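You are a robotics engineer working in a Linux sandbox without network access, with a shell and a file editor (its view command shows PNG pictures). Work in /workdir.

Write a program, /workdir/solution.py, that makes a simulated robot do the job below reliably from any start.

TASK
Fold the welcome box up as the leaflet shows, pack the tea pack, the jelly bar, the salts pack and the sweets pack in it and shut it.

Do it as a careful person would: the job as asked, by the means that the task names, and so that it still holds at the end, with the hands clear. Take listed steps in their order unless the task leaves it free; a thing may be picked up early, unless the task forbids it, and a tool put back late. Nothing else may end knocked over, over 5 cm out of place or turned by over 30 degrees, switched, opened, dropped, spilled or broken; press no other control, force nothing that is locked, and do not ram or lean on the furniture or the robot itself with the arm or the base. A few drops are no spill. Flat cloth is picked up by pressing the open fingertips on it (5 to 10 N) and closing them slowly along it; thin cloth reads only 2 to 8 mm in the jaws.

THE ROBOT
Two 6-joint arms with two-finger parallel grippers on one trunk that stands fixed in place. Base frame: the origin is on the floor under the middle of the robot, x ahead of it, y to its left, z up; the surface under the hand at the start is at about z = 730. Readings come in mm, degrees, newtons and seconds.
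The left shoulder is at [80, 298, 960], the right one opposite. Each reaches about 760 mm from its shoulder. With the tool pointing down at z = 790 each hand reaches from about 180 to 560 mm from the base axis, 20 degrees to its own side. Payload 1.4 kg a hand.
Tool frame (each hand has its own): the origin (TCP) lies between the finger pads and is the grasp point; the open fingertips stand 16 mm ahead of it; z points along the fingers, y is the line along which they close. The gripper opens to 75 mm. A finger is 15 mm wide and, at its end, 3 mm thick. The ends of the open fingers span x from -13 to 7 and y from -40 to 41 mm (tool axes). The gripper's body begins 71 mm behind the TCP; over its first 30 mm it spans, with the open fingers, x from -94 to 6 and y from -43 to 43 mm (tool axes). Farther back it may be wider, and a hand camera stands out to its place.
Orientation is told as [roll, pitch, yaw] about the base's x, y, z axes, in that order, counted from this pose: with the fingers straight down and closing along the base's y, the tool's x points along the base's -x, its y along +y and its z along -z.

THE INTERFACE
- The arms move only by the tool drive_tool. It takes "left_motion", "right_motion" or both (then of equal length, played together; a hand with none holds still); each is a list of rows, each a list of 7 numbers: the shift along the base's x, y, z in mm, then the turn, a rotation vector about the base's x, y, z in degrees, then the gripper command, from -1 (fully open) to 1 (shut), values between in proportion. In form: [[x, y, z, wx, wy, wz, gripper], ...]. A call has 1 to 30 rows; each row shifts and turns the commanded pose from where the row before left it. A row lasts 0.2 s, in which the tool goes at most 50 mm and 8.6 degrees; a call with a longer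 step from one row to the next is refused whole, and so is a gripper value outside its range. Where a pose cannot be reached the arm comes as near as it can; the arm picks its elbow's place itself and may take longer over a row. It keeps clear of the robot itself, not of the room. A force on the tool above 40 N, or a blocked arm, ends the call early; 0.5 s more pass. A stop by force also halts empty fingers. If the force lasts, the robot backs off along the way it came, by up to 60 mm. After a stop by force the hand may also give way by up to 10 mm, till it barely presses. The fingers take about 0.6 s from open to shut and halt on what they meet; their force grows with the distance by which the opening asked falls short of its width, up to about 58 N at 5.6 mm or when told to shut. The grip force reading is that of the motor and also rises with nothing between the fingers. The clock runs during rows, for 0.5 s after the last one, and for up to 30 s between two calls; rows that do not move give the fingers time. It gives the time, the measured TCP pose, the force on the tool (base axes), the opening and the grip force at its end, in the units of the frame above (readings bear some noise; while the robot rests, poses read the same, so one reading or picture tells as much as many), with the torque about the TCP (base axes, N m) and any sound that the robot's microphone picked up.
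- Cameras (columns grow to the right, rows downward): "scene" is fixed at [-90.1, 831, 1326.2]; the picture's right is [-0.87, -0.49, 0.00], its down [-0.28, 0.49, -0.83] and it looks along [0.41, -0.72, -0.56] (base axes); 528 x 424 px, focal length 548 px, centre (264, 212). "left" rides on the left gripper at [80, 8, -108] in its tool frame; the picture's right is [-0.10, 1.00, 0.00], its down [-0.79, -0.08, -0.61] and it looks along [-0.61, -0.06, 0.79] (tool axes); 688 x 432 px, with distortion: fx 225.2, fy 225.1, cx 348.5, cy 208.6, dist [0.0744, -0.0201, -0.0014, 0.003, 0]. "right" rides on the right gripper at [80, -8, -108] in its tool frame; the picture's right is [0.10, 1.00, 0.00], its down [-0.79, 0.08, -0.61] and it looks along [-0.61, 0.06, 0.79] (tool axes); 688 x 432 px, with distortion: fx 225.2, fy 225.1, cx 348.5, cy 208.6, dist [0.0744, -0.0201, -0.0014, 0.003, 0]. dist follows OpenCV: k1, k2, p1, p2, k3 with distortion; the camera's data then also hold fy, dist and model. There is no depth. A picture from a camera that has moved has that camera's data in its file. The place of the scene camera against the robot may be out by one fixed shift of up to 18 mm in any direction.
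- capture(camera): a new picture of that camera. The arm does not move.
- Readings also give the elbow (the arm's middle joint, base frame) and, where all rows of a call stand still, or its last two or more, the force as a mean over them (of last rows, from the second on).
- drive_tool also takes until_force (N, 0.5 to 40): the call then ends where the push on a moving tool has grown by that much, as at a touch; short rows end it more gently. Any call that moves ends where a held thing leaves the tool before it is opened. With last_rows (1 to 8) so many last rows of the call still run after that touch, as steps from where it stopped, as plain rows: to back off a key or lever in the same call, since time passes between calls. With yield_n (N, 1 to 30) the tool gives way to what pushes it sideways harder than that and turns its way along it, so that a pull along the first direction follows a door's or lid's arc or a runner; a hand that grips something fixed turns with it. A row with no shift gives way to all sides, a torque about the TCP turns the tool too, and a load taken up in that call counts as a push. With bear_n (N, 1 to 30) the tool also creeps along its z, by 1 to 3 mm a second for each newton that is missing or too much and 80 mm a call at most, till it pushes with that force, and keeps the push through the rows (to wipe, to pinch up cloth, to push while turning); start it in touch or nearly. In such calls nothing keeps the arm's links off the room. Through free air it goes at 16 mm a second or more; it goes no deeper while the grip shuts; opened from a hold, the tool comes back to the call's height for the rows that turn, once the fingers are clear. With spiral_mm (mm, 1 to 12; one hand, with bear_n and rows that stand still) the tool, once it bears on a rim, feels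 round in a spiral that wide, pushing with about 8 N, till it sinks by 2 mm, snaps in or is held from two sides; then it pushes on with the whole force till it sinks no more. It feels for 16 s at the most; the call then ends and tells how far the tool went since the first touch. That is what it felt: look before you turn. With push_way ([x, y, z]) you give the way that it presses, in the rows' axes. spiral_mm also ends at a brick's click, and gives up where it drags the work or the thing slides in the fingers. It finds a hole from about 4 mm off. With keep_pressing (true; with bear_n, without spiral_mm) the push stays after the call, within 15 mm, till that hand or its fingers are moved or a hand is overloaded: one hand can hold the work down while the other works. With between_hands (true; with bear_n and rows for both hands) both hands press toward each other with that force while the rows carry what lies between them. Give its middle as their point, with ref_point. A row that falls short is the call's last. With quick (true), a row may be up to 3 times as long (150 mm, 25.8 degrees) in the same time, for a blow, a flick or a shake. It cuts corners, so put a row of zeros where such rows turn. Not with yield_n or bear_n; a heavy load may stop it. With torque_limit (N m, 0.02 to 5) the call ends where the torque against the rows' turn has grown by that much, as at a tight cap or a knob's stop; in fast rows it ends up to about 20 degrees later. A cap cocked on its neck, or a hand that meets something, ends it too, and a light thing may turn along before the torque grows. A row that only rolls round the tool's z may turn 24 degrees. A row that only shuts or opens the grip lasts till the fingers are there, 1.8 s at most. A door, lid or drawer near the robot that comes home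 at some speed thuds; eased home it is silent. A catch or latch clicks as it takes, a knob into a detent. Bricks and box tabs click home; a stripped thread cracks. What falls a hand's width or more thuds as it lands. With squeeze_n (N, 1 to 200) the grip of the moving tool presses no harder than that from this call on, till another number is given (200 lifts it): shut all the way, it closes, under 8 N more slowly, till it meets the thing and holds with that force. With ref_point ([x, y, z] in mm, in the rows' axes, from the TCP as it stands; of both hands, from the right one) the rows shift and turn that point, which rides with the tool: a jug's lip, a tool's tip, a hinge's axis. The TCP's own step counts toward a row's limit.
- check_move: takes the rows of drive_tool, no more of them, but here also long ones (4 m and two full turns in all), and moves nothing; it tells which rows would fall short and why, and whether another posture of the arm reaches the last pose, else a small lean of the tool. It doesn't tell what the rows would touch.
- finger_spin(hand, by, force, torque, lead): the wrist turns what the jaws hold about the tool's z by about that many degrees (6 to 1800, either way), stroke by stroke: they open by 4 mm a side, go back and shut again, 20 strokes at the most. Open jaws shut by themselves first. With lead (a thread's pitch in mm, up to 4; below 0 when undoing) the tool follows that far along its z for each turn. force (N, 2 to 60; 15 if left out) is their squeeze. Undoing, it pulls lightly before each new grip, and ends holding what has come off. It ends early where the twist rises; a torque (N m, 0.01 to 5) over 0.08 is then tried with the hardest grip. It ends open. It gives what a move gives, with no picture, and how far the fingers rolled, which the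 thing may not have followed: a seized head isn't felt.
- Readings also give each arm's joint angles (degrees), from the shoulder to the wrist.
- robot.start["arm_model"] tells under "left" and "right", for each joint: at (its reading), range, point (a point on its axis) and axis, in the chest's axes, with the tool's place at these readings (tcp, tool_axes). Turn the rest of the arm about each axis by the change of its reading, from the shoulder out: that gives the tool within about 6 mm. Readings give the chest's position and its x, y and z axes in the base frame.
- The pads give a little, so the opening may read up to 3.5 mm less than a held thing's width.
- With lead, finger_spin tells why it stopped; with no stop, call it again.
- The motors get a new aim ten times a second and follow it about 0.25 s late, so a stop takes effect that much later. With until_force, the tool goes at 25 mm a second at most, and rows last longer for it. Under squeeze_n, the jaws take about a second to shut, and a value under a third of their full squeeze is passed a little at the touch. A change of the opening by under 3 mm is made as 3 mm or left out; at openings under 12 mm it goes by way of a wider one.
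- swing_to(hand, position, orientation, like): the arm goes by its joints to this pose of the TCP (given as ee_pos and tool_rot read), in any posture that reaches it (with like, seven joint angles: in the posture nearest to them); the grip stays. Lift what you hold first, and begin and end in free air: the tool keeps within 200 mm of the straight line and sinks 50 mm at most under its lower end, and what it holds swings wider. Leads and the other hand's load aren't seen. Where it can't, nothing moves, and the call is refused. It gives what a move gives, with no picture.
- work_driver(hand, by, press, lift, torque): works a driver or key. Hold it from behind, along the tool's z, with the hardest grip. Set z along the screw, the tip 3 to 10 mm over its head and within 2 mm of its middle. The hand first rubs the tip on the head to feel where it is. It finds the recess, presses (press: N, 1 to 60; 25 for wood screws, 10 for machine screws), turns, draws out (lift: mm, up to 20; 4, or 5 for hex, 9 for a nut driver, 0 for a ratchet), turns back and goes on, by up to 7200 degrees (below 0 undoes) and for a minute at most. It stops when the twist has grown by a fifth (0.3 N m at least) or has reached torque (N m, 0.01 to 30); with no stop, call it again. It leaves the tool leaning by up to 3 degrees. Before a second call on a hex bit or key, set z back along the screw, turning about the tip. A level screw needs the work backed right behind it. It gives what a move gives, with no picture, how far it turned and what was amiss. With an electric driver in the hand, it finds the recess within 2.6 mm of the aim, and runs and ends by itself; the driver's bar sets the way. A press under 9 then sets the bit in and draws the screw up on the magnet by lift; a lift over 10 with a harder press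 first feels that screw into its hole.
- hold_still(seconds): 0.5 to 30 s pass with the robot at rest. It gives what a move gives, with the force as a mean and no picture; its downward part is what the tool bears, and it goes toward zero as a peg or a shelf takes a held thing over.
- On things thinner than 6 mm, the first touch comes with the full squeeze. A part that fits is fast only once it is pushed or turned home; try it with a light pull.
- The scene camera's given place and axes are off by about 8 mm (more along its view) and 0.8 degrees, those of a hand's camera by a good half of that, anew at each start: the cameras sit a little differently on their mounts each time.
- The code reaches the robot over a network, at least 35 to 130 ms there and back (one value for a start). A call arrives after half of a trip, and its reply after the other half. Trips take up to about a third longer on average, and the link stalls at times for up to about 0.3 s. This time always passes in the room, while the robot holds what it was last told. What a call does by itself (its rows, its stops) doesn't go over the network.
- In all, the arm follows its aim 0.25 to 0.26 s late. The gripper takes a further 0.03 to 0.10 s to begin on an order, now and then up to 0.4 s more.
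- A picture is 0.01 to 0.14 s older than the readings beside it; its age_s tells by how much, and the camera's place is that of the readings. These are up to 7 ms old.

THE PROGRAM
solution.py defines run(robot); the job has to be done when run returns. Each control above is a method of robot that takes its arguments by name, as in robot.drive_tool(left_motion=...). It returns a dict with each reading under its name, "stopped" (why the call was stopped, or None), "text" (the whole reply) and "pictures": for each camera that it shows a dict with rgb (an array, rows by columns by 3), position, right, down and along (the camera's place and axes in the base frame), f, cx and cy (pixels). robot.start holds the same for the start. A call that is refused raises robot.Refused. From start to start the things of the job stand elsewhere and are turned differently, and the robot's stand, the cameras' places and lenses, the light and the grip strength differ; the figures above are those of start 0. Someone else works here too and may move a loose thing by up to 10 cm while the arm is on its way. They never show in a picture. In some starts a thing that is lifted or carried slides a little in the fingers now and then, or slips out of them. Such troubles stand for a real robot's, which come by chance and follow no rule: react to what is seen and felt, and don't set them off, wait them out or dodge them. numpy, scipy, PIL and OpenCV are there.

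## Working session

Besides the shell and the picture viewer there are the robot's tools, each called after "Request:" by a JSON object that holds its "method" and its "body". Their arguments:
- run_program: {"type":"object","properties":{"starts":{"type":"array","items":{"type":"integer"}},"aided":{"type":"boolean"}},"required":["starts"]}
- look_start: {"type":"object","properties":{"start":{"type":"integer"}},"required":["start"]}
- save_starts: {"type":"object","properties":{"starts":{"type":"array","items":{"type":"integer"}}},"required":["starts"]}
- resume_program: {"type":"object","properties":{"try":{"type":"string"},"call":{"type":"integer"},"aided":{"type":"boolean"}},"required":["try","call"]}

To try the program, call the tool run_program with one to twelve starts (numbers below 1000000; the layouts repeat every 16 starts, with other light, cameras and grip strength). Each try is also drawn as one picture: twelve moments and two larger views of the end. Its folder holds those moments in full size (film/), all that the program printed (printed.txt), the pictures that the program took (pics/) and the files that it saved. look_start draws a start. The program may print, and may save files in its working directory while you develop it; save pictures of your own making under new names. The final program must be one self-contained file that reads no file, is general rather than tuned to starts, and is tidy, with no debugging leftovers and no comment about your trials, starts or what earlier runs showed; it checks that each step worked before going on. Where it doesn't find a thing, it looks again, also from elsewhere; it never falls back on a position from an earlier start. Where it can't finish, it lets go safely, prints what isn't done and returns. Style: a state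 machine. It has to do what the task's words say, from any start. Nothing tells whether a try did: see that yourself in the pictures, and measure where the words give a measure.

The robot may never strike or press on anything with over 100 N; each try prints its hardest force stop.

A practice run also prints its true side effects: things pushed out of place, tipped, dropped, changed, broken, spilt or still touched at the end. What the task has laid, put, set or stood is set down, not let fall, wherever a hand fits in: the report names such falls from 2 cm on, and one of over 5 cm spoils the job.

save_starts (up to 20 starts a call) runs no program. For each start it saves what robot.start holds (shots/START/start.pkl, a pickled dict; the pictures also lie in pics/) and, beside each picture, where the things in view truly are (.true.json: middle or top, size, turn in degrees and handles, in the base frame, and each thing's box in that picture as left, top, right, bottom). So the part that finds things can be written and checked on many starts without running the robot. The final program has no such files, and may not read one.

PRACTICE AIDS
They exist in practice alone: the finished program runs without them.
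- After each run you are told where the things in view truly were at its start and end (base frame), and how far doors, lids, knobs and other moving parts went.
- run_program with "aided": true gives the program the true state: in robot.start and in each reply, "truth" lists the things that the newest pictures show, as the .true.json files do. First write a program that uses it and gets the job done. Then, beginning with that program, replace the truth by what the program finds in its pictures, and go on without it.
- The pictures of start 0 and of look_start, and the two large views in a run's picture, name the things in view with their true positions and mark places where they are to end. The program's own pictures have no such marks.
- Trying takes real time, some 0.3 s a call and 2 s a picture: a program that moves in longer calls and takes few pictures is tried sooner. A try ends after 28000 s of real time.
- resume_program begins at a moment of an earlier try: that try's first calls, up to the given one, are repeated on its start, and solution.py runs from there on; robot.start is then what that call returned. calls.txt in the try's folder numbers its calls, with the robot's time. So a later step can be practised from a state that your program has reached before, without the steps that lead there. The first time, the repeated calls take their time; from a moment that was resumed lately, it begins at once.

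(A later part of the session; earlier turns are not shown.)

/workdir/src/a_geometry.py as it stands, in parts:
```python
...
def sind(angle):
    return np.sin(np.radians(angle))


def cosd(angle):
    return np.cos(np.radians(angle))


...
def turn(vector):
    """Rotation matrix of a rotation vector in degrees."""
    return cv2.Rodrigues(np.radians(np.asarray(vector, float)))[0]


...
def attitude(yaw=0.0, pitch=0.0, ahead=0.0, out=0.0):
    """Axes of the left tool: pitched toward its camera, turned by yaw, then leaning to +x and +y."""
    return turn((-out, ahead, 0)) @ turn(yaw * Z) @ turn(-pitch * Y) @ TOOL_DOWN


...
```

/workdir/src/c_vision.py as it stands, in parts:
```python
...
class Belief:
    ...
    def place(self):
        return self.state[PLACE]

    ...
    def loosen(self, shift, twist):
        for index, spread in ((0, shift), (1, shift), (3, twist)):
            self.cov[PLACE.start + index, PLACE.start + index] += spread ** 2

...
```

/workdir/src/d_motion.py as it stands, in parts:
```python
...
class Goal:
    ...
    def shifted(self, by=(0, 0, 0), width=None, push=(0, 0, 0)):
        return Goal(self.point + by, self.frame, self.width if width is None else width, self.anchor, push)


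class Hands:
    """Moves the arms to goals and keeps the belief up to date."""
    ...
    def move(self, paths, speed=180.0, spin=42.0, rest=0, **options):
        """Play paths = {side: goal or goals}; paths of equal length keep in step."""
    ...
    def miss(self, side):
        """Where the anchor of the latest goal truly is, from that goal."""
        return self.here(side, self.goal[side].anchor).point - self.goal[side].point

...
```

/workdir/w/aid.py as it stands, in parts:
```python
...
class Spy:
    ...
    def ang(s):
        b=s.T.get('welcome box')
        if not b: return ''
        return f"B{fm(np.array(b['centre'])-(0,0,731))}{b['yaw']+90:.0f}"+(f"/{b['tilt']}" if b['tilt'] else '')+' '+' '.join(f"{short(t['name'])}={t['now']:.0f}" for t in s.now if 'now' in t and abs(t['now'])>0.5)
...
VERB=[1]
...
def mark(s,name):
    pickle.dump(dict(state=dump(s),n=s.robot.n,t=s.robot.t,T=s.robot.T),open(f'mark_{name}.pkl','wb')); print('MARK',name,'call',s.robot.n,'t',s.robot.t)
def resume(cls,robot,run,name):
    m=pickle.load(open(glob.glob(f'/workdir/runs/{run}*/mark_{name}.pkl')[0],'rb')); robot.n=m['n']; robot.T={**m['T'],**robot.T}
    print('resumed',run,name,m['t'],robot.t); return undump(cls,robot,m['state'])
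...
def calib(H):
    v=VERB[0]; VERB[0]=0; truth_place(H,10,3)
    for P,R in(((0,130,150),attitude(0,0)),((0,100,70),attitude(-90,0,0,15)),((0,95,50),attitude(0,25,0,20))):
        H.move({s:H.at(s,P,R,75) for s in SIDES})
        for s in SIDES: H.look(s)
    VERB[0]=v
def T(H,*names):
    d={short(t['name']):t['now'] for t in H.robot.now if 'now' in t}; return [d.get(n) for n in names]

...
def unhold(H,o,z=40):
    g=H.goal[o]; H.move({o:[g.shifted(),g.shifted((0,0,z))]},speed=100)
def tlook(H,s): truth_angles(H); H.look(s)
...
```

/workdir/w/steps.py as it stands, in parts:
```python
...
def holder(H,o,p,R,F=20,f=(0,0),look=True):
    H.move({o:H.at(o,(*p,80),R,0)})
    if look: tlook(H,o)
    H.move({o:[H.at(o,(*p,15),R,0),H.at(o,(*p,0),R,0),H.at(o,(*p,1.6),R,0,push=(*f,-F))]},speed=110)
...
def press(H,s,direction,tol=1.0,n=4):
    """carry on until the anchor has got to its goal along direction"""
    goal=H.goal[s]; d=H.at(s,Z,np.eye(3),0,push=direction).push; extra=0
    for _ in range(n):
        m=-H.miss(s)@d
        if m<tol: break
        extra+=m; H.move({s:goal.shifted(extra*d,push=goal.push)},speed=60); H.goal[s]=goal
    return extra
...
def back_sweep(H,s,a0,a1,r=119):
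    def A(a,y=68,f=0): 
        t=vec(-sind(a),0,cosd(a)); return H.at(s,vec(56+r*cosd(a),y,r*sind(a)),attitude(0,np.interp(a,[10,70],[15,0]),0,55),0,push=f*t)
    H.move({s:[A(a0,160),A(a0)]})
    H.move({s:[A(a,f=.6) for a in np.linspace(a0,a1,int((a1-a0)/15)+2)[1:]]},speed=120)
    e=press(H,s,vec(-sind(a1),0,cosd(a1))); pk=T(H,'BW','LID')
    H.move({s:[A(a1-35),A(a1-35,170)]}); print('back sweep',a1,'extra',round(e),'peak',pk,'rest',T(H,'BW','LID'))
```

View /workdir/runs/023_start29/film.png

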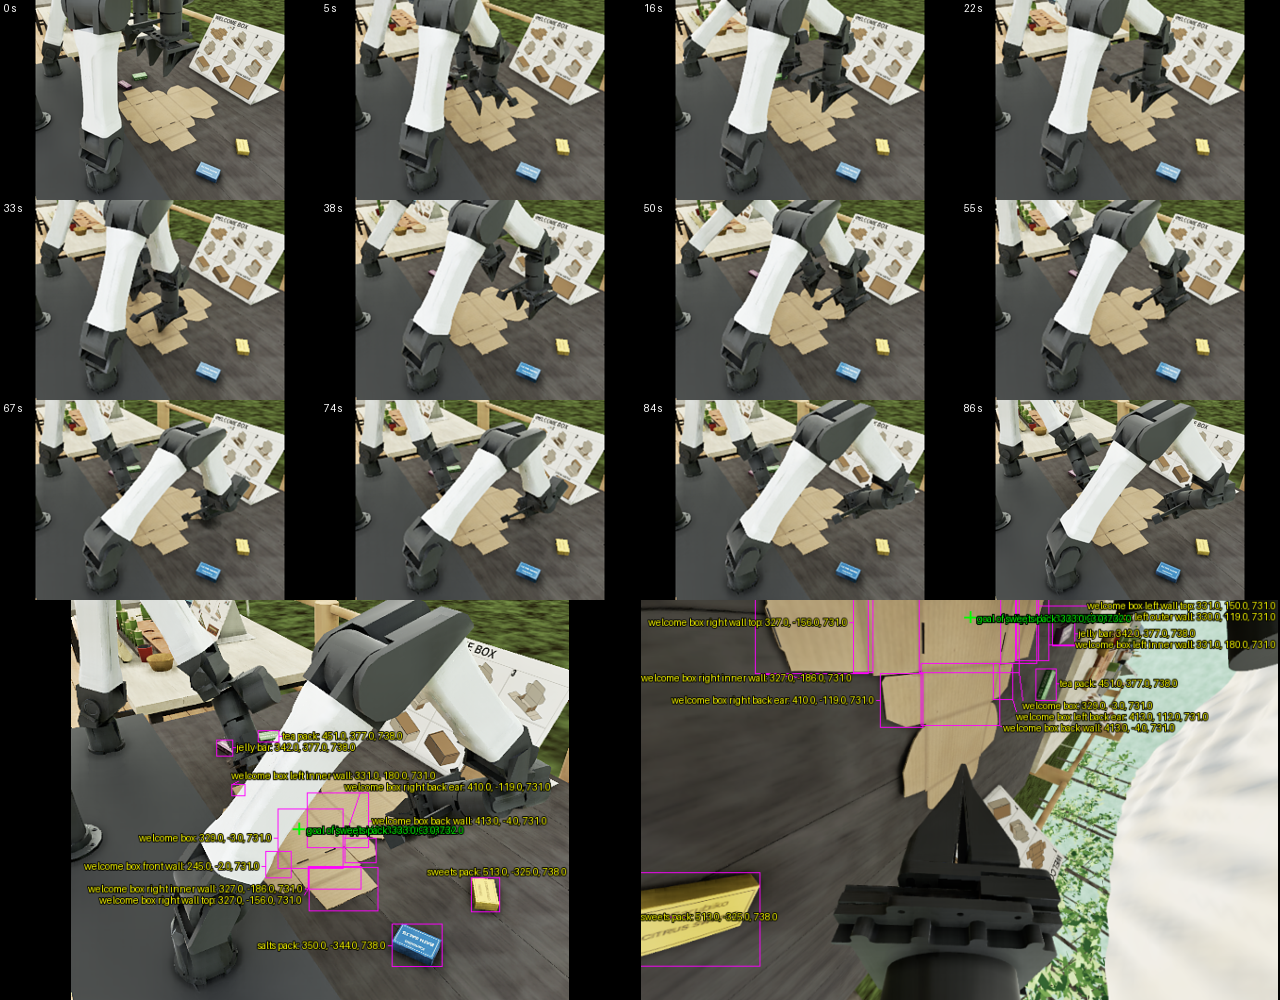

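```bash
cd /workdir; for r in 016 017 018 019 020 021; do for d in runs/${r}_*; do echo "== $d"; grep -v -E '^[0-9]+ |off|MARK' $d/out.txt | cut -c1-200; done; done | head -120
```

```text
== runs/016_start13
== runs/016_start29
== runs/017_start13
== runs/017_start29
== runs/018_start13
== runs/018_start29
== runs/019_start13
chain C5 e(0 -4 1) F(0 -5 2) up(10 -19 43) F(0 -1 0) B(361 -5 0)-1  -> B(361 -5 0)-1 
ear C3 e(0 -2 1) F(-1 -3 0) up(3 -14 30) F(1 1 -1) B(361 -5 0)-1  -> B(361 -5 0)-1 
wing C4 e(-1 -4 1) F(0 -3 3) up(-1 -21 32) F(0 0 -1) B(361 -5 0)-1  -> B(361 -5 0)-1 
ear C4 e(-3 -2 1) F(0 4 1) up(6 -19 24) F(0 0 0) B(361 -5 0)-1  -> B(361 -5 0)-1 
wing C5 e(-2 -5 1) F(2 4 3) up(-1 -34 48) F(0 0 0) B(361 -5 0)-1  -> B(361 -5 0)-1 
front C6 e(4 5 0) F(-6 1 0) up(41 -17 61) F(0 0 0) B(361 -5 0)-1 FW=1 -> B(361 -5 0)-1 FW=1
== runs/019_start29
chain C5 e(-3 -2 -1) F(0 -5 1) up(9 -24 45) F(0 0 0) B(361 -5 0)-1 RIW=1 RWT=1 ROW=1 -> B(361 -5 0)-1 RIW=1 RWT=1 ROW=1
ear C3 e(-2 0 0) F(0 -3 1) up(4 -16 27) F(0 0 -1) B(361 -5 0)-1 ROW=1 RWT=1 RIW=1 -> B(361 -5 0)-1 RWT=1 RIW=1 ROW=1
wing C4 e(-1 -4 1) F(0 -3 2) up(1 -27 35) F(3 2 0) B(361 -5 0)-1 RLW=1 ROW=1 -> B(361 -5 0)-1 RLW=1 ROW=1
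ear C4 e(-3 0 0) F(-1 3 2) up(2 -19 22) F(2 -1 0) B(361 -5 0)-1 ROW=1 RWT=1 -> B(361 -5 0)-1 ROW=1 RWT=1
wing C5 e(-3 -4 0) F(-1 5 1) up(1 -32 50) F(1 0 -2) B(361 -5 0)-1 LLW=1 RWT=1 -> B(361 -5 0)-1 LLW=1 RWT=1
front C6 e(2 6 0) F(-6 1 2) up(42 -15 61) F(0 0 -1) B(361 -5 0)-1 RWT=1 -> B(361 -5 0)-1 RWT=1
== runs/019_start45
touch 25 [ -2.5 290.3  -0. ] [-0.7  0.6  0. ]
touch 10 [ -1.6 288.3   1.6] [ 0.9 -1.   0.5]
touch 0 [ -2.7 287.7   0.1] [-0.2  0.6  1. ]
touch -10 [ -0.9 288.6   2.5] [-0.6  0.   6.2]
touch -20 [  1.6 288.7   5.4] [-1.4  0.4  4.5]
touch -30 [  1.8 289.1   7.5] [-0.4  1.2  5. ]
xscoop-30 C5 e(2 -6 9) F(1 -2 6) B(361 -5 0)-1  -> B(361 -5 0)-1 
xscoop-20 C5 e(-1 2 25) F(0 0 0) B(361 -6 0)-1  -> B(361 -6 0)-1 
xscoop-10 C5 e(-1 -17 6) F(1 0 0) up(-2 -19 36) F(0 0 0) B(361 -6 0)-1  -> B(361 -6 0)-1 
xscoop5 C5 e(1 -21 3) F(1 0 0) up(3 -22 35) F(0 0 -1) B(361 6 0)-1  -> B(361 6 0)-1 
== runs/020_start13
RBE C4 D6 e(-1 -2 2) F(-1 -6 6) 0.0 | 1 z0.7 C3.2 a0.9 h0.8 | 2 z6.8 C3.1 a6.8 h5.9 | 53 z45.8 C0.6 a0.0 h0.0 | 49 z62.8 C0.5 a0.0 h0.0 -> [0.0] B(361 -5 0)-1 
RLW C5.5 D6 e(-3 -6 1) F(-3 -6 5) 0.0 | 6 z1.8 C4.1 a0.2 h0.2 | 7 z6.3 C3.6 a5.0 h4.2 | 7 z12.2 C5.5 a12.7 h10.6 | 42 z26.4 C0.6 a-0.2 h-0.2 -> [-0.2] B(361 -5 0)-1 
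LBE C6 D6 e(-3 -3 0) F(0 7 5) 0.1 | 55 z25.9 C-0.0 a0.0 h0.0 | 59 z50.0 C0.1 a0.0 h0.0 | 61 z58.8 C-0.6 a0.0 h0.0 | 63 z69.0 C-0.2 a0.0 h0.0 -> [0.0] B(361 -5 0)-1 
FW C7 D6 e(5 5 1) F(-8 3 7) 0.0 | 6 z2.9 C5.1 a2.0 h2.0 | 44 z27.4 C1.7 a1.0 h1.0 | 43 z29.9 C1.2 a1.0 h1.0 | 76 z68.1 C0.6 a1.0 h1.0 -> [1.0] B(361 -5 0)-1 F
== runs/020_start29
RBE C4 D10 e(0 -4 1) F(-2 -7 11) 0.0 | 14 z7.0 C1.4 a0.0 h0.0 | 23 z17.1 C-0.6 a0.0 h0.0 | 24 z21.7 C-0.3 a0.0 h0.0 | 27 z28.8 C-0.3 a0.0 h0.0 -> [0.0] B(361 -5 0)-1 
RLW C5.5 D10 e(-2 -5 1) F(-1 -7 11) -0.0 | 22 z5.9 C0.6 a-0.0 h0.0 | 34 z15.9 C-0.8 a-0.0 h0.0 | 36 z22.0 C-0.2 a-0.0 h0.0 | 40 z27.3 C0.4 a-0.0 h0.0 -> [-0.0] B(361 -5 0)-1 
LBE C6 D10 e(-4 -5 0) F(0 8 8) 0.1 | 22 z8.0 C0.0 a0.0 h0.0 | 32 z21.0 C-0.1 a0.0 h0.0 | 36 z27.5 C0.6 a0.0 h0.0 | 39 z33.0 C0.6 a0.0 h0.0 -> [0.0] B(361 -5 0)-1 
FW C7 D10 e(-4 6 1) F(-11 3 16) 0.3 | 43 z25.4 C0.1 a-0.0 h0.0 | 45 z32.7 C0.7 a-0.0 h0.0 | 46 z39.1 C0.2 a-0.0 h0.0 | 49 z45.1 C-0.5 a-0.0 h0.0 -> [-0.0] B(362 -6 0)-1 
== runs/020_start45
RBE C4 D6 e(-3 -2 -1) F(0 -4 6) 0.0 | 35 z3.8 C0.2 a0.0 h0.0 | 36 z12.8 C0.2 a0.0 h0.0 | 43 z15.9 C-0.2 a0.0 h0.0 | 43 z18.1 C-0.7 a0.0 h0.0 -> [0.0] B(361 -5 0)-1 
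RLW C5.5 D6 e(-5 -7 -1) F(-1 -7 5) 0.0 | 6 z2.4 C3.5 a0.8 h0.7 | 6 z7.7 C4.4 a7.1 h5.9 | 8 z15.5 C4.2 a15.8 h13.1 | 42 z28.7 C-0.4 a-0.0 h0.0 -> [-0.0] B(361 -5 0)-1 
LBE C6 D6 e(-3 -34 2) F(0 -1 0) 0.0 | 34 z3.6 C-0.3 a0.8 h0.7 | 53 z10.4 C-0.6 a0.8 h0.7 | 52 z10.1 C1.2 a0.8 h0.7 | 51 z9.4 C0.0 a0.8 h0.7 -> [0.8] B(361 -5 0)-1 L
FW C7 D6 e(6 6 -1) F(-7 1 6) 0.0 | 37 z3.6 C1.4 a0.1 h0.1 | 72 z51.7 C0.0 a0.1 h0.1 | 72 z68.3 C0.3 a0.1 h0.1 | 74 z78.5 C1.1 a0.1 h0.1 -> [0.1] B(361 -5 0)-1 
== runs/021_start13
RBE C4 pump[6.7][0.2] pump[11.2][0.0] | 4 z4.1 C3.3 a4.5 h3.9 | 5 z13.9 C4.1 a15.4 h13.3 | 8 z21.7 C3.4 a24.6 h20.8 -> [5.9] B(361 -5 0)-1 R
RLW C4.5 pump[3.2][0.9] pump[6.4][0.4] | 7 z2.8 C2.5 a2.6 h2.2 | 9 z11.9 C4.3 a11.9 h9.9 | 28 z21.2 C-0.5 a1.9 h1.6 -> [1.9] B(362 -6 0)0 RL
FW C6 pump[-0.0][-0.0] pump[-0.0][-0.0] | 44 z8.8 C-1.0 a-0.0 h0.0 -> [-0.0] B(368 -4 0)-3 R
== runs/021_start29
RBE C4 roll[3.2] z-0.2 roll[6.0] z-1.2 roll[5.9] z-1.4 | 5 z3.4 C3.0 a10.2 h8.9 | 7 z11.3 C4.0 a20.4 h17.4 | 11 z19.5 C2.6 a30.1 h25.1 -> [9.7] B(361 -5 0)-1 R
RLW C4.5 roll[-0.0] z7.4 roll[-0.1] z-3.9 roll[-0.0] z-4.0 | 10 z-2.3 C4.1 a1.7 h1.4 | 10 z4.5 C3.2 a6.9 h5.8 | 29 z13.2 C-0.2 a-0.1 h-0.1 -> [-0.1] B(362 -6 0)0 RB
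FW C6 roll[-0.0] z-0.8 roll[0.1] z-1.0 roll[-0.0] z-0.8 | 42 z17.0 C-1.4 a-0.0 h0.0 -> [-0.0] B(375 -1 0)-8 R
```

```bash
cd /workdir; cat >> w/steps.py <<'EOF'
BACK=vec(-8.5,0,14.5)
def edge_h(H,name):
    if name[1:]=='IW':
        a=T(H,*[name[0]+x for x in("OW","WT","IW")])
        return np.nan if None in a else 57*sind(a[0])+5*sind(a[0]+a[1])+54*sind(sum(a))
    a=T(H,name)[0]
    return np.nan if a is None else {'FW':57,'RLW':48,'LLW':48}.get(name,50)*sind(a)
def trial(H,s,name,p,front,stages,w=60):
    """stages: list of lists of keyframes (anchor,along,inward,z,yaw,pitch,lam,C,D)"""
    p=vec(*p,0); d=X if front else -Y; t=-Y if front else X; fg=-1 if front else 1
    def G(an,al,inw,z,y,pt,lam,C=0,D=0):
        R=attitude(-90+y*-1,pt,-lam,0) if front else attitude(y,pt,0,lam)
        return H.at(s,p+t*(al+(15 if an is BACK else 0))+d*inw+z*Z,R,w,fg,push=C*d-D*Z,anchor=an)
    k=stages[0][0]; H.move({s:[G(k[0],0,-10,12,*k[4:7])]})
    out=[]
    for i,st in enumerate(stages):
        gs=[G(*k) for k in st]
        if i==0: gs=[G(k[0],0,-10,0,*k[4:7]),G(k[0],0,-10,0,*k[4:7],0,2),G(k[0],0,-2,0,*k[4:7],0,2)]+gs
        H.move({s:gs},speed=60); out.append(edge_h(H,name))
    k=st[-1]; H.move({s:[G(*k[:7]),G(k[0],0,-12,6,*k[4:7])]},speed=150)
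    return out
EOF
cat > solution.py <<'EOF'
import sys; sys.path.insert(0,'/workdir/w')
from steps import *
@main
def run(robot,st):
    H=Hands(robot); k=(st-13)//16
    calib(H); VERB[0]=0; s=RIGHT; o=LEFT
    def V(C):
      end=[[(TIP,0,0,0,4,25,8,C,1.5)],[(TIP,-8,0,0,4,25,11,C*.8,1.5),(TIP,6,0,0,4,25,11,C*.8,1.5)]]
      return dict(
        V1=[[(TIP,0,0,0,-8,-3,5,C,2),(TIP,0,0,0,-8,12,5,C,1.5),(TIP,0,0,0,-8,25,5,C,1.5)]]+end,
        V1b=[[(TIP,0,0,0,-8,-6,5,C,3),(TIP,0,0,0,-12,12,5,C,3),(TIP,0,0,0,-16,25,5,C,3)],[(BACK,0,0,8,-16,25,5,C,0),(BACK,0,0,8,4,25,5,C,0)]+end[0],end[1]],
        V2=[[(BACK,0,0,0,-10,-6,5,C,2),(BACK,0,0,3,-10,-6,5,C,0),(BACK,0,0,8,-10,10,5,C,0),(BACK,0,0,10,-10,25,5,C,0)],[(BACK,0,0,10,4,25,5,C,0)]+end[0],end[1]])
    def series(name,p,front,C):
        H.move({s:H.at(s,(p[0]-10*front,p[1]+10*(1-front),30),attitude(-90,10,-5) if front else attitude(0,10,0,5),60,-1 if front else 1)}); tlook(H,s)
        for rep in range(2):
            o=f'{name} C{C}'
            for n,v in V(C).items(): o+=f' | {n} '+' '.join(f'{h:.1f}' for h in trial(H,s,name,p,front,v))
            print(o,'->',H.robot.ang()); H.belief.loosen(1,.5); tlook(H,s)
    H.move({s:H.at(s,(50,190,80),attitude(0,10),60)}); holder(H,o,(45,40),attitude(0,20,0,15),22)
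    C=(3.5,4.5,5.5)[k]
    series('RBE',(72,140.5),0,C); series('RIW',(-5,209),0,C-1)
    unhold(H,o); holder(H,o,(35,45),attitude(-90,25,8,10),22,(-1.5,0))
    H.move({s:H.at(s,(-100,140,60),attitude(-45,10),60)})
    series('FW',(-112.7,50),1,C)
    unhold(H,o)
EOF
```

```text
(no output)
```

Request:
{"method": "run_program", "body": {"starts": [13,29,45], "aided": true}}

```text
start 13: the program ran to its end; ended at 181 s after 133 calls; force stops 0; side effects: none; picture: runs/024_start13/film.png
truly, at the start (base frame, mm): welcome box middle [361.0, -5.0, 731.0], turned -91.0 degrees; tea pack middle [442.0, 287.0, 738.0], turned -10.0 degrees; welcome box inside top [365.0, -6.0, 732.0], turned -91.0 degrees; jelly bar middle [342.0, 247.0, 738.0], turned -78.0 degrees; salts pack middle [350.0, -344.0, 738.0], turned 119.0 degrees; sweets pack middle [513.0, -325.0, 738.0], turned 50.0 degrees; welcome box right wall top middle [358.0, -158.0, 731.0], turned to 0.0 degrees (shut 90.0, open 0.0); welcome box right outer wall middle [359.0, -127.0, 731.0], turned to -0.0 degrees (shut 90.0, open 0.0); welcome box right inner wall middle [358.0, -189.0, 731.0], turned to 0.0 degrees (shut 90.0, open 0.0); welcome box right back ear middle [442.0, -122.0, 731.0], turned to 0.0 degrees (shut 90.0, open 0.0); welcome box right front ear middle [276.0, -120.0, 731.0], turned to -0.0 degrees (shut 90.0, open 0.0); welcome box left front ear middle [280.0, 111.0, 731.0], turned to -0.0 degrees (shut 90.0, open 0.0); welcome box left outer wall middle [363.0, 116.0, 731.0], turned to -0.0 degrees (shut 90.0, open 0.0); welcome box left wall top middle [363.0, 147.0, 731.0], turned to 0.0 degrees (shut 90.0, open 0.0); welcome box left inner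 wall middle [364.0, 178.0, 731.0], turned to 0.0 degrees (shut 90.0, open 0.0); welcome box back wall middle [445.0, -7.0, 731.0], turned to -0.0 degrees (shut 90.0, open 0.0)
truly, at the end (base frame, mm): welcome box middle [361.0, -5.0, 731.0], turned -91.0 degrees; tea pack middle [442.0, 287.0, 738.0], turned -10.0 degrees; welcome box inside top [365.0, -5.0, 732.0], turned -91.0 degrees; jelly bar middle [342.0, 247.0, 738.0], turned -78.0 degrees; salts pack middle [350.0, -344.0, 738.0], turned 119.0 degrees; sweets pack middle [513.0, -325.0, 738.0], turned 50.0 degrees; welcome box front wall middle [277.0, -3.0, 731.0], turned to 0.2 degrees (shut 90.0, open 0.0); welcome box right front ear middle [275.0, -119.0, 731.0], turned to 0.0 degrees (shut 90.0, open 0.0); welcome box back wall middle [445.0, -7.0, 731.0], turned to 0.0 degrees (shut 90.0, open 0.0); welcome box left back ear middle [446.0, 109.0, 731.0], turned to 0.1 degrees (shut 90.0, open 0.0); welcome box left outer wall middle [363.0, 117.0, 731.0], turned to 0.0 degrees (shut 90.0, open 0.0); welcome box right outer wall middle [358.0, -127.0, 731.0], turned to 0.6 degrees (shut 90.0, open 0.0); welcome box left wall top middle [364.0, 148.0, 731.0], turned to -0.0 degrees (shut 90.0, open 0.0); welcome box right wall top middle [358.0, -158.0, 732.0], turned to 1.1 degrees (shut 90.0, open 0.0); welcome box left front ear middle [280.0, 112.0, 731.0], turned to 0.0 degrees (shut 90.0, open 0.0); welcome box left inner wall middle [365.0, 178.0, 731.0], turned to -0.0 degrees (shut 90.0, open 0.0)
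truly, parts that move: welcome box right wall top turns from 90 (shut) to 0 (open) degrees: 0 at the start, 0 to 2.4 on the way, 1.1 at the end; welcome box right outer wall turns from 90 (shut) to 0 (open) degrees: -0 at the start, -0 to 2.9 on the way, 0.6 at the end; welcome box right inner wall turns from 90 (shut) to 0 (open) degrees: 0 at the start, -0.1 to 2.1 on the way, 1.2 at the end; welcome box right back ear turns from 90 (shut) to 0 (open) degrees: 0 at the start, 0 to 6.9 on the way, 0.9 at the end; welcome box right front ear turns from 90 (shut) to 0 (open) degrees: -0 at the start, -0 to -0 on the way, 0 at the end; welcome box left front ear turns from 90 (shut) to 0 (open) degrees: -0 at the start, -0 to -0 on the way, 0 at the end; welcome box left outer wall turns from 90 (shut) to 0 (open) degrees: -0 at the start, -0 to -0 on the way, 0 at the end; welcome box left wall top turns from 90 (shut) to 0 (open) degrees: 0 at the start, 0 to 0 on the way, -0 at the end

start 29: the program ran to its end; ended at 180 s after 133 calls; force stops 0; side effects: none; picture: runs/024_start29/film.png
truly, at the start (base frame, mm): welcome box middle [361.0, -5.0, 731.0], turned -91.0 degrees; tea pack middle [442.0, 287.0, 738.0], turned -10.0 degrees; welcome box inside top [365.0, -6.0, 732.0], turned -91.0 degrees; jelly bar middle [342.0, 247.0, 738.0], turned -78.0 degrees; salts pack middle [350.0, -344.0, 738.0], turned 119.0 degrees; sweets pack middle [513.0, -325.0, 738.0], turned 50.0 degrees; welcome box left inner wall middle [364.0, 178.0, 731.0], turned to 0.0 degrees (shut 90.0, open 0.0); welcome box left wall top middle [363.0, 147.0, 731.0], turned to 0.0 degrees (shut 90.0, open 0.0); welcome box left outer wall middle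 [363.0, 116.0, 731.0], turned to -0.0 degrees (shut 90.0, open 0.0); welcome box left front ear middle [280.0, 111.0, 731.0], turned to -0.0 degrees (shut 90.0, open 0.0); welcome box left back ear middle [446.0, 109.0, 731.0], turned to 0.0 degrees (shut 90.0, open 0.0); welcome box left lid wing middle [532.0, 98.0, 731.0], turned to 0.0 degrees (shut 90.0, open 0.0); welcome box front wall middle [277.0, -4.0, 731.0], turned to 0.0 degrees (shut 90.0, open 0.0); welcome box back wall middle [445.0, -7.0, 731.0], turned to -0.0 degrees (shut 90.0, open 0.0); welcome box right front ear middle [276.0, -120.0, 731.0], turned to -0.0 degrees (shut 90.0, open 0.0); welcome box right wall top middle [358.0, -158.0, 731.0], turned to 0.0 degrees (shut 90.0, open 0.0)
truly, at the end (base frame, mm): welcome box middle [361.0, -4.0, 731.0], turned -91.0 degrees; tea pack middle [442.0, 287.0, 738.0], turned -10.0 degrees; welcome box inside top [365.0, -4.0, 732.0], turned -91.0 degrees; jelly bar middle [342.0, 247.0, 738.0], turned -78.0 degrees; salts pack middle [350.0, -344.0, 738.0], turned 119.0 degrees; sweets pack middle [513.0, -325.0, 738.0], turned 50.0 degrees; welcome box front wall middle [277.0, -3.0, 731.0], turned to 0.2 degrees (shut 90.0, open 0.0); welcome box right front ear middle [277.0, -119.0, 731.0], turned to 0.1 degrees (shut 90.0, open 0.0); welcome box back wall middle [446.0, -5.0, 731.0], turned to 0.0 degrees (shut 90.0, open 0.0); welcome box left outer wall middle [363.0, 118.0, 731.0], turned to 0.1 degrees (shut 90.0, open 0.0); welcome box left back ear middle [446.0, 110.0, 731.0], turned to 0.1 degrees (shut 90.0, open 0.0); welcome box right outer wall middle [360.0, -126.0, 731.0], turned to 0.3 degrees (shut 90.0, open 0.0); welcome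 box right wall top middle [359.0, -157.0, 731.0], turned to 0.9 degrees (shut 90.0, open 0.0); welcome box left front ear middle [280.0, 112.0, 731.0], turned to 0.0 degrees (shut 90.0, open 0.0); welcome box left inner wall middle [364.0, 179.0, 731.0], turned to -0.0 degrees (shut 90.0, open 0.0); welcome box lid middle [529.0, -7.0, 731.0], turned to -0.0 degrees (shut 90.0, open 0.0)
truly, parts that move: welcome box left inner wall turns from 90 (shut) to 0 (open) degrees: 0 at the start, 0 to 0 on the way, -0 at the end; welcome box left wall top turns from 90 (shut) to 0 (open) degrees: 0 at the start, 0 to 0 on the way, -0 at the end; welcome box left outer wall turns from 90 (shut) to 0 (open) degrees: -0 at the start, -0 to 0.1 on the way, 0.1 at the end; welcome box left front ear turns from 90 (shut) to 0 (open) degrees: -0 at the start, -0 to -0 on the way, 0 at the end; welcome box left back ear turns from 90 (shut) to 0 (open) degrees: 0 at the start, 0 to 0.1 on the way, 0.1 at the end; welcome box left lid wing turns from 90 (shut) to 0 (open) degrees: 0 at the start, 0 to 0 on the way, 0 at the end; welcome box front wall turns from 90 (shut) to 0 (open) degrees: 0 at the start, 0 to 1.2 on the way, 0.2 at the end; welcome box back wall turns from 90 (shut) to 0 (open) degrees: -0 at the start, -0 to -0 on the way, 0 at the end

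start 45: the program ran to its end; ended at 182 s after 133 calls; force stops 0; side effects: none; picture: runs/024_start45/film.png
truly, at the start (base frame, mm): welcome box middle [361.0, -5.0, 731.0], turned -91.0 degrees; tea pack middle [442.0, 287.0, 738.0], turned -10.0 degrees; welcome box inside top [365.0, -6.0, 732.0], turned -91.0 degrees; jelly bar middle [342.0, 247.0, 738.0], turned -78.0 degrees; salts pack middle [350.0, -344.0, 738.0], turned 119.0 degrees; sweets pack middle [513.0, -325.0, 738.0], turned 50.0 degrees; welcome box right inner wall middle [358.0, -189.0, 731.0], turned to 0.0 degrees (shut 90.0, open 0.0); welcome box right wall top middle [358.0, -158.0, 731.0], turned to 0.0 degrees (shut 90.0, open 0.0); welcome box left front ear middle [280.0, 111.0, 731.0], turned to -0.0 degrees (shut 90.0, open 0.0); welcome box left outer wall middle [363.0, 116.0, 731.0], turned to -0.0 degrees (shut 90.0, open 0.0); welcome box right outer wall middle [359.0, -127.0, 731.0], turned to -0.0 degrees (shut 90.0, open 0.0); welcome box left wall top middle [363.0, 147.0, 731.0], turned to 0.0 degrees (shut 90.0, open 0.0); welcome box left inner wall middle [364.0, 178.0, 731.0], turned to 0.0 degrees (shut 90.0, open 0.0); welcome box right front ear middle [276.0, -120.0, 731.0], turned to -0.0 degrees (shut 90.0, open 0.0); welcome box right back ear middle [442.0, -122.0, 731.0], turned to 0.0 degrees (shut 90.0, open 0.0); welcome box front wall middle [277.0, -4.0, 731.0], turned to 0.0 degrees (shut 90.0, open 0.0)
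truly, at the end (base frame, mm): welcome box middle [376.0, -7.0, 731.0], turned -82.0 degrees; tea pack middle [442.0, 287.0, 738.0], turned -10.0 degrees; welcome box inside top [380.0, -7.0, 732.0], turned -82.0 degrees; jelly bar middle [343.0, 249.0, 738.0], turned -78.0 degrees; salts pack middle [350.0, -344.0, 738.0], turned 119.0 degrees; sweets pack middle [513.0, -325.0, 738.0], turned 50.0 degrees; welcome box front wall middle [293.0, -19.0, 731.0], turned to -0.0 degrees (shut 90.0, open 0.0); welcome box back wall middle [460.0, 4.0, 731.0], turned to 0.1 degrees (shut 90.0, open 0.0); welcome box right front ear middle [310.0, -133.0, 731.0], turned to 0.4 degrees (shut 90.0, open 0.0); welcome box left outer wall middle [360.0, 114.0, 731.0], turned to 0.2 degrees (shut 90.0, open 0.0); welcome box left back ear middle [443.0, 118.0, 731.0], turned to 0.1 degrees (shut 90.0, open 0.0); welcome box left wall top middle [355.0, 144.0, 731.0], turned to -0.0 degrees (shut 90.0, open 0.0); welcome box left front ear middle [278.0, 96.0, 731.0], turned to 0.0 degrees (shut 90.0, open 0.0); welcome box right outer wall middle [393.0, -128.0, 731.0], turned to 0.2 degrees (shut 90.0, open 0.0); welcome box left inner wall middle [351.0, 174.0, 731.0], turned to -0.0 degrees (shut 90.0, open 0.0); welcome box lid middle [543.0, 16.0, 731.0], turned to -0.1 degrees (shut 90.0, open 0.0)
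truly, parts that move: welcome box right inner wall turns from 90 (shut) to 0 (open) degrees: 0 at the start, 0 to 6.2 on the way, 1.2 at the end; welcome box right wall top turns from 90 (shut) to 0 (open) degrees: 0 at the start, 0 to 6.2 on the way, 0.3 at the end; welcome box left front ear turns from 90 (shut) to 0 (open) degrees: -0 at the start, -0 to -0 on the way, 0 at the end; welcome box left outer wall turns from 90 (shut) to 0 (open) degrees: -0 at the start, -0 to 0.2 on the way, 0.2 at the end; welcome box right outer wall turns from 90 (shut) to 0 (open) degrees: -0 at the start, -0 to 2 on the way, 0.2 at the end; welcome box left wall top turns from 90 (shut) to 0 (open) degrees: 0 at the start, 0 to 0 on the way, -0 at the end; welcome box left inner wall turns from 90 (shut) to 0 (open) degrees: 0 at the start, 0 to 0 on the way, -0 at the end; welcome box right front ear turns from 90 (shut) to 0 (open) degrees: -0 at the start, -0 to 0.6 on the way, 0.4 at the end
```

```bash
cd /workdir; cat runs/024_*/out.txt
```

```text
RBE C3.5 | V1 5.2 0.3 0.4 | V1b -0.0 -0.0 0.0 | V2 5.7 5.3 5.6 -> B(361 -5 0)-1 RBE=1
RBE C3.5 | V1 5.9 5.7 6.0 | V1b -0.0 0.0 0.0 | V2 5.7 5.3 5.6 -> B(361 -5 0)-1 RBE=1
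RIW C2.5 | V1 0.0 0.2 0.2 | V1b 0.2 0.0 0.0 | V2 1.6 0.0 0.0 -> B(361 -5 0)-1 RBE=1
RIW C2.5 | V1 -0.1 0.3 -0.1 | V1b -0.1 0.0 0.0 | V2 9.2 6.7 5.8 -> B(361 -5 0)-1 RIW=1 RWT=1 ROW=1 RBE=1
 !!   row 6 (row 6: the arm would meet the other arm; short by 11.0 mm and 2.0 degrees) off [90, 27]
91 r(-88 54 6) e(0 0 0) F(-3 1 3) w60.2 B(361 -5 0)-1 ROW=1 RWT=1
 !!   row 4 (row 4: the arm would meet the other arm; short by 7.0 mm and 0.0 degrees) off [90, 20]
97 r(-77 49 11) e(0 0 0) F(0 0 2) w60.0 B(361 -5 0)-1 ROW=1 RWT=1
 !!   row 5 (row 5: the arm would meet the other arm; short by 9.0 mm and 2.0 degrees) off [90, 34]
103 r(-95 55 7) e(0 0 0) F(-2 0 3) w60.0 B(361 -5 0)-1 ROW=1
FW C3.5 | V1 0.0 -0.0 0.1 | V1b -0.0 -0.0 -0.0 | V2 -0.0 -0.0 -0.0 -> B(361 -5 0)-1 ROW=1 RWT=1
 !!   row 6 (row 6: the arm would meet the other arm; short by 7.0 mm and 1.0 degrees) off [90, 21]
110 r(-82 53 6) e(0 0 0) F(-4 0 6) w60.2 B(361 -5 0)-1 ROW=1 RWT=1
 !!   row 1 (row 1: the arm would meet the other arm; short by 5.0 mm and 0.0 degrees) off [90, 22]
117 r(-78 47 28) e(0 0 0) F(0 -1 0) w60.0 B(361 -5 0)-1 ROW=1
 !!   row 5 (row 5: the arm would meet the other arm; short by 9.0 mm and 2.0 degrees) off [90, 34]
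123 r(-95 55 7) e(0 0 0) F(-1 0 3) w60.0 B(361 -5 0)-1 ROW=1
FW C3.5 | V1 -0.0 -0.0 -0.0 | V1b 0.5 -0.0 -0.0 | V2 -0.0 0.0 0.1 -> B(361 -5 0)-1 ROW=1 RWT=1
RBE C4.5 | V1 5.3 5.8 5.7 | V1b 6.4 6.3 6.5 | V2 8.4 6.3 6.5 -> B(361 -5 0)-1 RBE=1
RBE C4.5 | V1 6.2 6.3 6.4 | V1b 6.6 6.4 6.7 | V2 6.9 6.3 6.5 -> B(361 -5 0)-1 RBE=1
RIW C3.5 | V1 5.4 1.3 1.7 | V1b 6.8 7.3 6.8 | V2 12.4 11.1 9.0 -> B(361 -4 0)-1 RIW=1 RWT=1 ROW=1 RBE=1
RIW C3.5 | V1 9.0 10.0 8.7 | V1b 6.7 6.6 6.8 | V2 13.1 10.6 9.5 -> B(360 -4 0)-1 RIW=1 RWT=1 ROW=1 RBE=1
 !!   row 7 (row 7: the arm would meet the other arm; short by 11.0 mm and 2.0 degrees) off [87, 33]
91 r(-81 53 5) e(0 0 0) F(-1 0 0) w60.2 B(360 -4 0)-1 RWT=1
 !!   row 4 (row 4: the arm would meet the other arm; short by 7.0 mm and 0.0 degrees) off [87, 23]
97 r(-78 50 9) e(0 0 0) F(1 0 2) w60.0 B(360 -4 0)-1 RWT=1
 !!   row 5 (row 5: the arm would meet the other arm; short by 10.0 mm and 2.0 degrees) off [87, 40]
103 r(-92 53 6) e(0 0 0) F(0 -1 1) w60.0 B(360 -4 0)-1 RWT=1
FW C4.5 | V1 0.1 1.0 1.1 | V1b -0.0 -0.0 -0.0 | V2 -0.0 0.1 0.2 -> B(361 -4 0)-1 RWT=1
 !!   row 6 (row 6: the arm would meet the other arm; short by 9.0 mm and 2.0 degrees) off [87, 32]
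110 r(-85 54 5) e(0 0 0) F(-2 0 4) w60.2 B(361 -4 0)-1 RWT=1
 !!   row 4 (row 4: the arm would meet the other arm; short by 6.0 mm and 0.0 degrees) off [87, 22]
116 r(-78 51 10) e(0 0 0) F(-1 -1 1) w60.0 B(361 -4 0)-1 RWT=1
 !!   row 5 (row 5: the arm would meet the other arm; short by 9.0 mm and 2.0 degrees) off [87, 40]
122 r(-92 52 6) e(0 0 0) F(-2 0 2) w60.1 B(361 -4 0)-1 
FW C4.5 | V1 0.2 0.2 0.3 | V1b -0.0 -0.0 -0.0 | V2 -0.0 0.1 0.2 -> B(361 -4 0)-1 RWT=1
RBE C5.5 | V1 5.5 6.1 5.7 | V1b 6.6 6.4 6.6 | V2 8.3 7.3 6.4 -> B(361 -5 0)-1 RBE=1
RBE C5.5 | V1 6.4 6.6 6.6 | V1b 6.7 6.6 6.8 | V2 9.5 6.4 6.5 -> B(361 -4 0)-1 RBE=1
RIW C4.5 | V1 5.4 6.6 6.0 | V1b 9.5 10.1 9.8 | V2 13.4 12.1 9.3 -> B(360 -4 0)-1 RIW=1 RWT=1 ROW=1 RBE=1
RIW C4.5 | V1 9.2 10.5 10.1 | V1b 9.4 9.9 9.9 | V2 12.8 12.0 9.6 -> B(360 -3 0)-1 RIW=1 RWT=1 ROW=1 RBE=1
 !!   row 7 (row 7: the arm would meet the other arm; short by 8.0 mm and 2.0 degrees) off [87, 36]
91 r(-82 54 6) e(0 0 0) F(-2 0 0) w60.0 B(360 -4 0)-1 RFE=1 RWT=1
 !!   row 4 (row 4: the arm would meet the other arm; short by 6.0 mm and 0.0 degrees) off [87, 29]
97 r(-78 47 9) e(0 0 0) F(0 -2 3) w60.0 B(361 -4 0)-1 RWT=1
 !!   row 5 (row 5: the arm would meet the other arm; short by 7.0 mm and 2.0 degrees) off [87, 48]
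103 r(-93 55 5) e(0 0 0) F(-2 0 3) w60.0 B(361 -4 0)-1 
FW C5.5 | V1 0.0 1.1 1.2 | V1b -0.0 -0.0 -0.0 | V2 -0.0 0.1 0.2 -> B(361 -4 0)-1 RWT=1
 !!   row 7 (row 7: the arm would meet the other arm; short by 9.0 mm and 2.0 degrees) off [88, 35]
110 r(-80 53 6) e(0 0 0) F(-2 0 3) w60.2 B(361 -4 0)-1 RWT=1
 !!   row 4 (row 4: the arm would meet the other arm; short by 8.0 mm and 0.0 degrees) off [89, 25]
117 r(-76 48 19) e(0 0 0) F(1 1 0) w60.0 B(376 -7 0)8 FW=1
 !!   row 5 (row 5: the arm would meet the other arm; short by 8.0 mm and 2.0 degrees) off [89, 48]
123 r(-92 56 5) e(0 0 0) F(-2 1 2) w60.0 B(376 -7 0)8 FW=1
FW C5.5 | V1 0.2 0.8 0.9 | V1b 0.9 0.9 0.9 | V2 0.9 0.8 -0.0 -> B(376 -7 0)8 
```

```bash
cd /workdir; cat >> w/steps.py <<'EOF'
def catch(H,s,name,p,front,C,w=60):
    """V2: ends with the flap's edge on the finger's face, tip on the table; returns the goal maker"""
    p=vec(*p,0); d=X if front else -Y; t=-Y if front else X; fg=-1 if front else 1
    def G(an,inw,z,y,pt,lam,C=0,D=0,w=w):
        R=attitude(-90-y,pt,-lam,0) if front else attitude(y,pt,0,lam)
        return H.at(s,p+t*(15 if an is BACK else 0)+d*inw+z*Z,R,w,fg,push=C*d-D*Z,anchor=an)
    H.move({s:G(BACK,-10,30,-10,-6,5)}); tlook(H,s)
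    H.move({s:[G(BACK,-10,0,-10,-6,5),G(BACK,-10,0,-10,-6,5,0,2),G(BACK,-2,0,-10,-6,5,0,2),G(BACK,0,0,-10,-6,5,C,2),G(BACK,0,3,-10,-6,5,C),G(BACK,0,8,-10,10,5,C),G(BACK,0,10,-10,25,5,C)]},speed=60); h=edge_h(H,name)
    H.move({s:[G(BACK,0,10,4,25,5,C),G(TIP,0,0,4,25,8,C,1.5)]},speed=60); print('catch',name,f'{h:.1f} {edge_h(H,name):.1f}')
    return G
def back_lift(H,s):
    G=catch(H,s,'RBE',(72,140.5),0,5)
    H.move({s:[G(TIP,3,0,0,15,30,3,1.5),G(TIP,15,0,0,5,52,2,1.5),G(TIP,28,0,0,-3,52,1.5,1.5)]},speed=70)
    H.move({s:[G(TIP,30,3,0,-3,52,1,1,w) for w in(45,30,15,0)]},speed=25,rest=2)
    def A(a,w=0,back=0):
        Q=turn(-a*Y); R=Q@attitude(0,-3,0,52); return H.at(s,vec(56,0,.8)+Q@vec(16,107,9)-back*R[:,2],R,w,0 if w else 1)
    H.move({s:[A(a) for a in(0,13,26,40)]},speed=60)
    H.move({s:[A(40,20),A(30,20,50)]})
def front_lift(H,s):
    G=catch(H,s,'FW',(-112.7,76),1,5.5)
    H.move({s:[G(TIP,2,0,0,25,20,4,1)]},speed=70)
    H.move({s:[G(TIP,57-48*cosd(a),48*sind(a),0,25,20,3*sind(a+25),-1.5*cosd(a)) for a in(10,25,40,52)]},speed=60)
    H.move({s:[G(TIP,10,30,0,25,15),G(TIP,0,70,0,25,5)]})
def front_sweep(H,s,a0,a1,r=44,y=66):
    def A(a,f=0,up=0):
        t=vec(sind(a),0,cosd(a)); return H.at(s,vec(-56-r*cosd(a),y,r*sind(a)+up),attitude(-90,30,-np.interp(a,[20,100],[25,5])),0,push=f*t)
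    H.move({s:[A(a0,0,60).shifted((-15,0,0)),A(a0).shifted((-15,0,0)),A(a0)]})
    H.move({s:[A(a,2) for a in np.linspace(a0,a1,int((a1-a0)/15)+2)[1:]]},speed=80)
    e=press(H,s,vec(sind(a1),0,cosd(a1))); pk=T(H,'FW')
    H.move({s:[A(60),A(60,0,50)]}); print('front sweep',a1,'extra',round(e),'peak',pk,'rest',T(H,'FW'))
def drag(H,x,y,yaw,F=4,spot=(-10,110),R=attitude(0,5,0,8)):
    b=H.belief
    H.move({s:[H.at(s,(*spot,80),R,0),H.at(s,(*spot,0),R,0),H.at(s,(*spot,1),R,0,push=-F*Z)] for s in SIDES})
    p0=b.place.copy(); d=vec(x,y,p0[2],yaw)-p0; paths={s:[] for s in SIDES}; st={s:H.goal[s].point for s in SIDES}
    for k in (.33,.66,1):
        b.place[:]=p0+k*d
        for s in SIDES:
            g=H.at(s,(*spot,1),R,0,push=-F*Z); u=g.point-st[s]; g.push=g.push+.45*F*u/max(np.linalg.norm(u),5); paths[s].append(g)
    H.move(paths,speed=80,rest=1)
    e=np.mean([H.miss(s) for s in SIDES],axis=0); b.place[:2]+=e[:2]; b.loosen(6,3)
    H.move({s:[H.at(s,(*spot,1),R,0),H.at(s,(*spot,110),R,60)] for s in SIDES})
    for s in SIDES: tlook(H,s)
EOF
cat > solution.py <<'EOF'
import sys; sys.path.insert(0,'/workdir/w')
from steps import *
@main
def run(robot,st):
    H=resume(Hands,robot,'023_start13','flat'); VERB[0]=0
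    s,o=RIGHT,LEFT
    H.move({s:H.at(s,(60,190,80),attitude(0,10),60)}); holder(H,o,(45,40),attitude(0,20,0,15),20); VERB[0]=1
    back_lift(H,s); tlook(H,s); VERB[0]=0
    unhold(H,o); holder(H,o,(-28,40),attitude(-90,25,-8,10),15)
    back_sweep(H,s,10,100); tlook(H,s)
    back_sweep(H,s,70,108); tlook(H,s)
    unhold(H,o); tlook(H,o); mark(H,'back')
    H.move({s:H.at(s,(-20,170,100),attitude(0,20,0,15),0) for s in SIDES})
    drag(H,375,0,0,spot=(-25,125),R=attitude(0,20,0,15)); mark(H,'slid'); print(H.robot.ang())
    H.move({s:H.at(s,(-90,150,80),attitude(-45,10),60)})
    holder(H,o,(0,50),attitude(-90,38,0,0),22,(-1.5,0)); VERB[0]=1
    front_lift(H,s); tlook(H,s); VERB[0]=0
    front_sweep(H,s,15,100); tlook(H,s)
    front_sweep(H,s,65,108); tlook(H,s)
    unhold(H,o); tlook(H,o); mark(H,'front')
EOF
```

```text
(no output)
```

Request:
{"method": "resume_program", "body": {"try": "023_start13", "call": 23, "aided": true}}

```text
start 13: the program ran to its end; ended at 131 s after 73 calls; force stops 2, the hardest at 40 N; side effects: none; picture: runs/025_start13/film.png
truly, at the start (base frame, mm): welcome box middle [361.0, -5.0, 731.0], turned -91.0 degrees; tea pack middle [442.0, 287.0, 738.0], turned -10.0 degrees; welcome box inside top [365.0, -6.0, 732.0], turned -91.0 degrees; jelly bar middle [342.0, 247.0, 738.0], turned -78.0 degrees; salts pack middle [350.0, -344.0, 738.0], turned 119.0 degrees; sweets pack middle [513.0, -325.0, 738.0], turned 50.0 degrees; welcome box right wall top middle [358.0, -158.0, 731.0], turned to 0.0 degrees (shut 90.0, open 0.0); welcome box right outer wall middle [359.0, -127.0, 731.0], turned to -0.0 degrees (shut 90.0, open 0.0); welcome box right inner wall middle [358.0, -189.0, 731.0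], turned to 0.0 degrees (shut 90.0, open 0.0); welcome box right back ear middle [442.0, -122.0, 731.0], turned to 0.0 degrees (shut 90.0, open 0.0); welcome box right front ear middle [276.0, -120.0, 731.0], turned to -0.0 degrees (shut 90.0, open 0.0); welcome box left front ear middle [280.0, 111.0, 731.0], turned to -0.0 degrees (shut 90.0, open 0.0); welcome box left outer wall middle [363.0, 116.0, 731.0], turned to -0.0 degrees (shut 90.0, open 0.0); welcome box left wall top middle [363.0, 147.0, 731.0], turned to 0.0 degrees (shut 90.0, open 0.0); welcome box left inner wall middle [364.0, 178.0, 731.0], turned to 0.0 degrees (shut 90.0, open 0.0); welcome box back wall middle [445.0, -7.0, 731.0], turned to -0.0 degrees (shut 90.0, open 0.0)
truly, at the end (base frame, mm): welcome box middle [387.0, -99.0, 740.0], turned -88.0 degrees; tea pack middle [453.0, 377.0, 738.0], turned -11.0 degrees; welcome box inside top [391.0, -99.0, 741.0], turned -88.0 degrees; jelly bar middle [342.0, 379.0, 738.0], turned -78.0 degrees; salts pack middle [349.0, -348.0, 738.0], turned 119.0 degrees; sweets pack middle [513.0, -325.0, 738.0], turned 50.0 degrees; welcome box left outer wall middle [382.0, 23.0, 740.0], turned to 0.1 degrees (shut 90.0, open 0.0); welcome box left wall top middle [381.0, 54.0, 741.0], turned to 0.8 degrees (shut 90.0, open 0.0); welcome box left inner wall middle [380.0, 84.0, 741.0], turned to -0.0 degrees (shut 90.0, open 0.0); welcome box front wall middle [304.0, -102.0, 755.0], turned to 0.4 degrees (shut 90.0, open 0.0); welcome box left back ear middle [465.0, 19.0, 731.0], turned to 0.1 degrees (shut 90.0, open 0.0); welcome box left front ear middle [301.0, 14.0, 755.0], turned to 0.6 degrees (shut 90.0, open 0.0); welcome box back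 wall middle [470.0, -96.0, 731.0], turned to 10.4 degrees (shut 90.0, open 0.0); welcome box right front ear middle [309.0, -217.0, 755.0], turned to 0.3 degrees (shut 90.0, open 0.0); welcome box left lid wing middle [552.0, 13.0, 731.0], turned to 0.1 degrees (shut 90.0, open 0.0); welcome box lid middle [554.0, -93.0, 731.0], turned to -1.0 degrees (shut 90.0, open 0.0)
truly, parts that move: welcome box right wall top turns from 90 (shut) to 0 (open) degrees: 0 at the start, 0 to 0.1 on the way, 0.1 at the end; welcome box right outer wall turns from 90 (shut) to 0 (open) degrees: -0 at the start, -0 to 0.2 on the way, 0.1 at the end; welcome box right inner wall turns from 90 (shut) to 0 (open) degrees: 0 at the start, 0 to 0 on the way, -0 at the end; welcome box right back ear turns from 90 (shut) to 0 (open) degrees: 0 at the start, 0 to 36.7 on the way, 16.9 at the end; welcome box right front ear turns from 90 (shut) to 0 (open) degrees: -0 at the start, -0 to 0.3 on the way, 0.3 at the end; welcome box left front ear turns from 90 (shut) to 0 (open) degrees: -0 at the start, -0 to 0.7 on the way, 0.6 at the end; welcome box left outer wall turns from 90 (shut) to 0 (open) degrees: -0 at the start, -0 to 0.2 on the way, 0.1 at the end; welcome box left wall top turns from 90 (shut) to 0 (open) degrees: 0 at the start, 0 to 1 on the way, 0.8 at the end
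```

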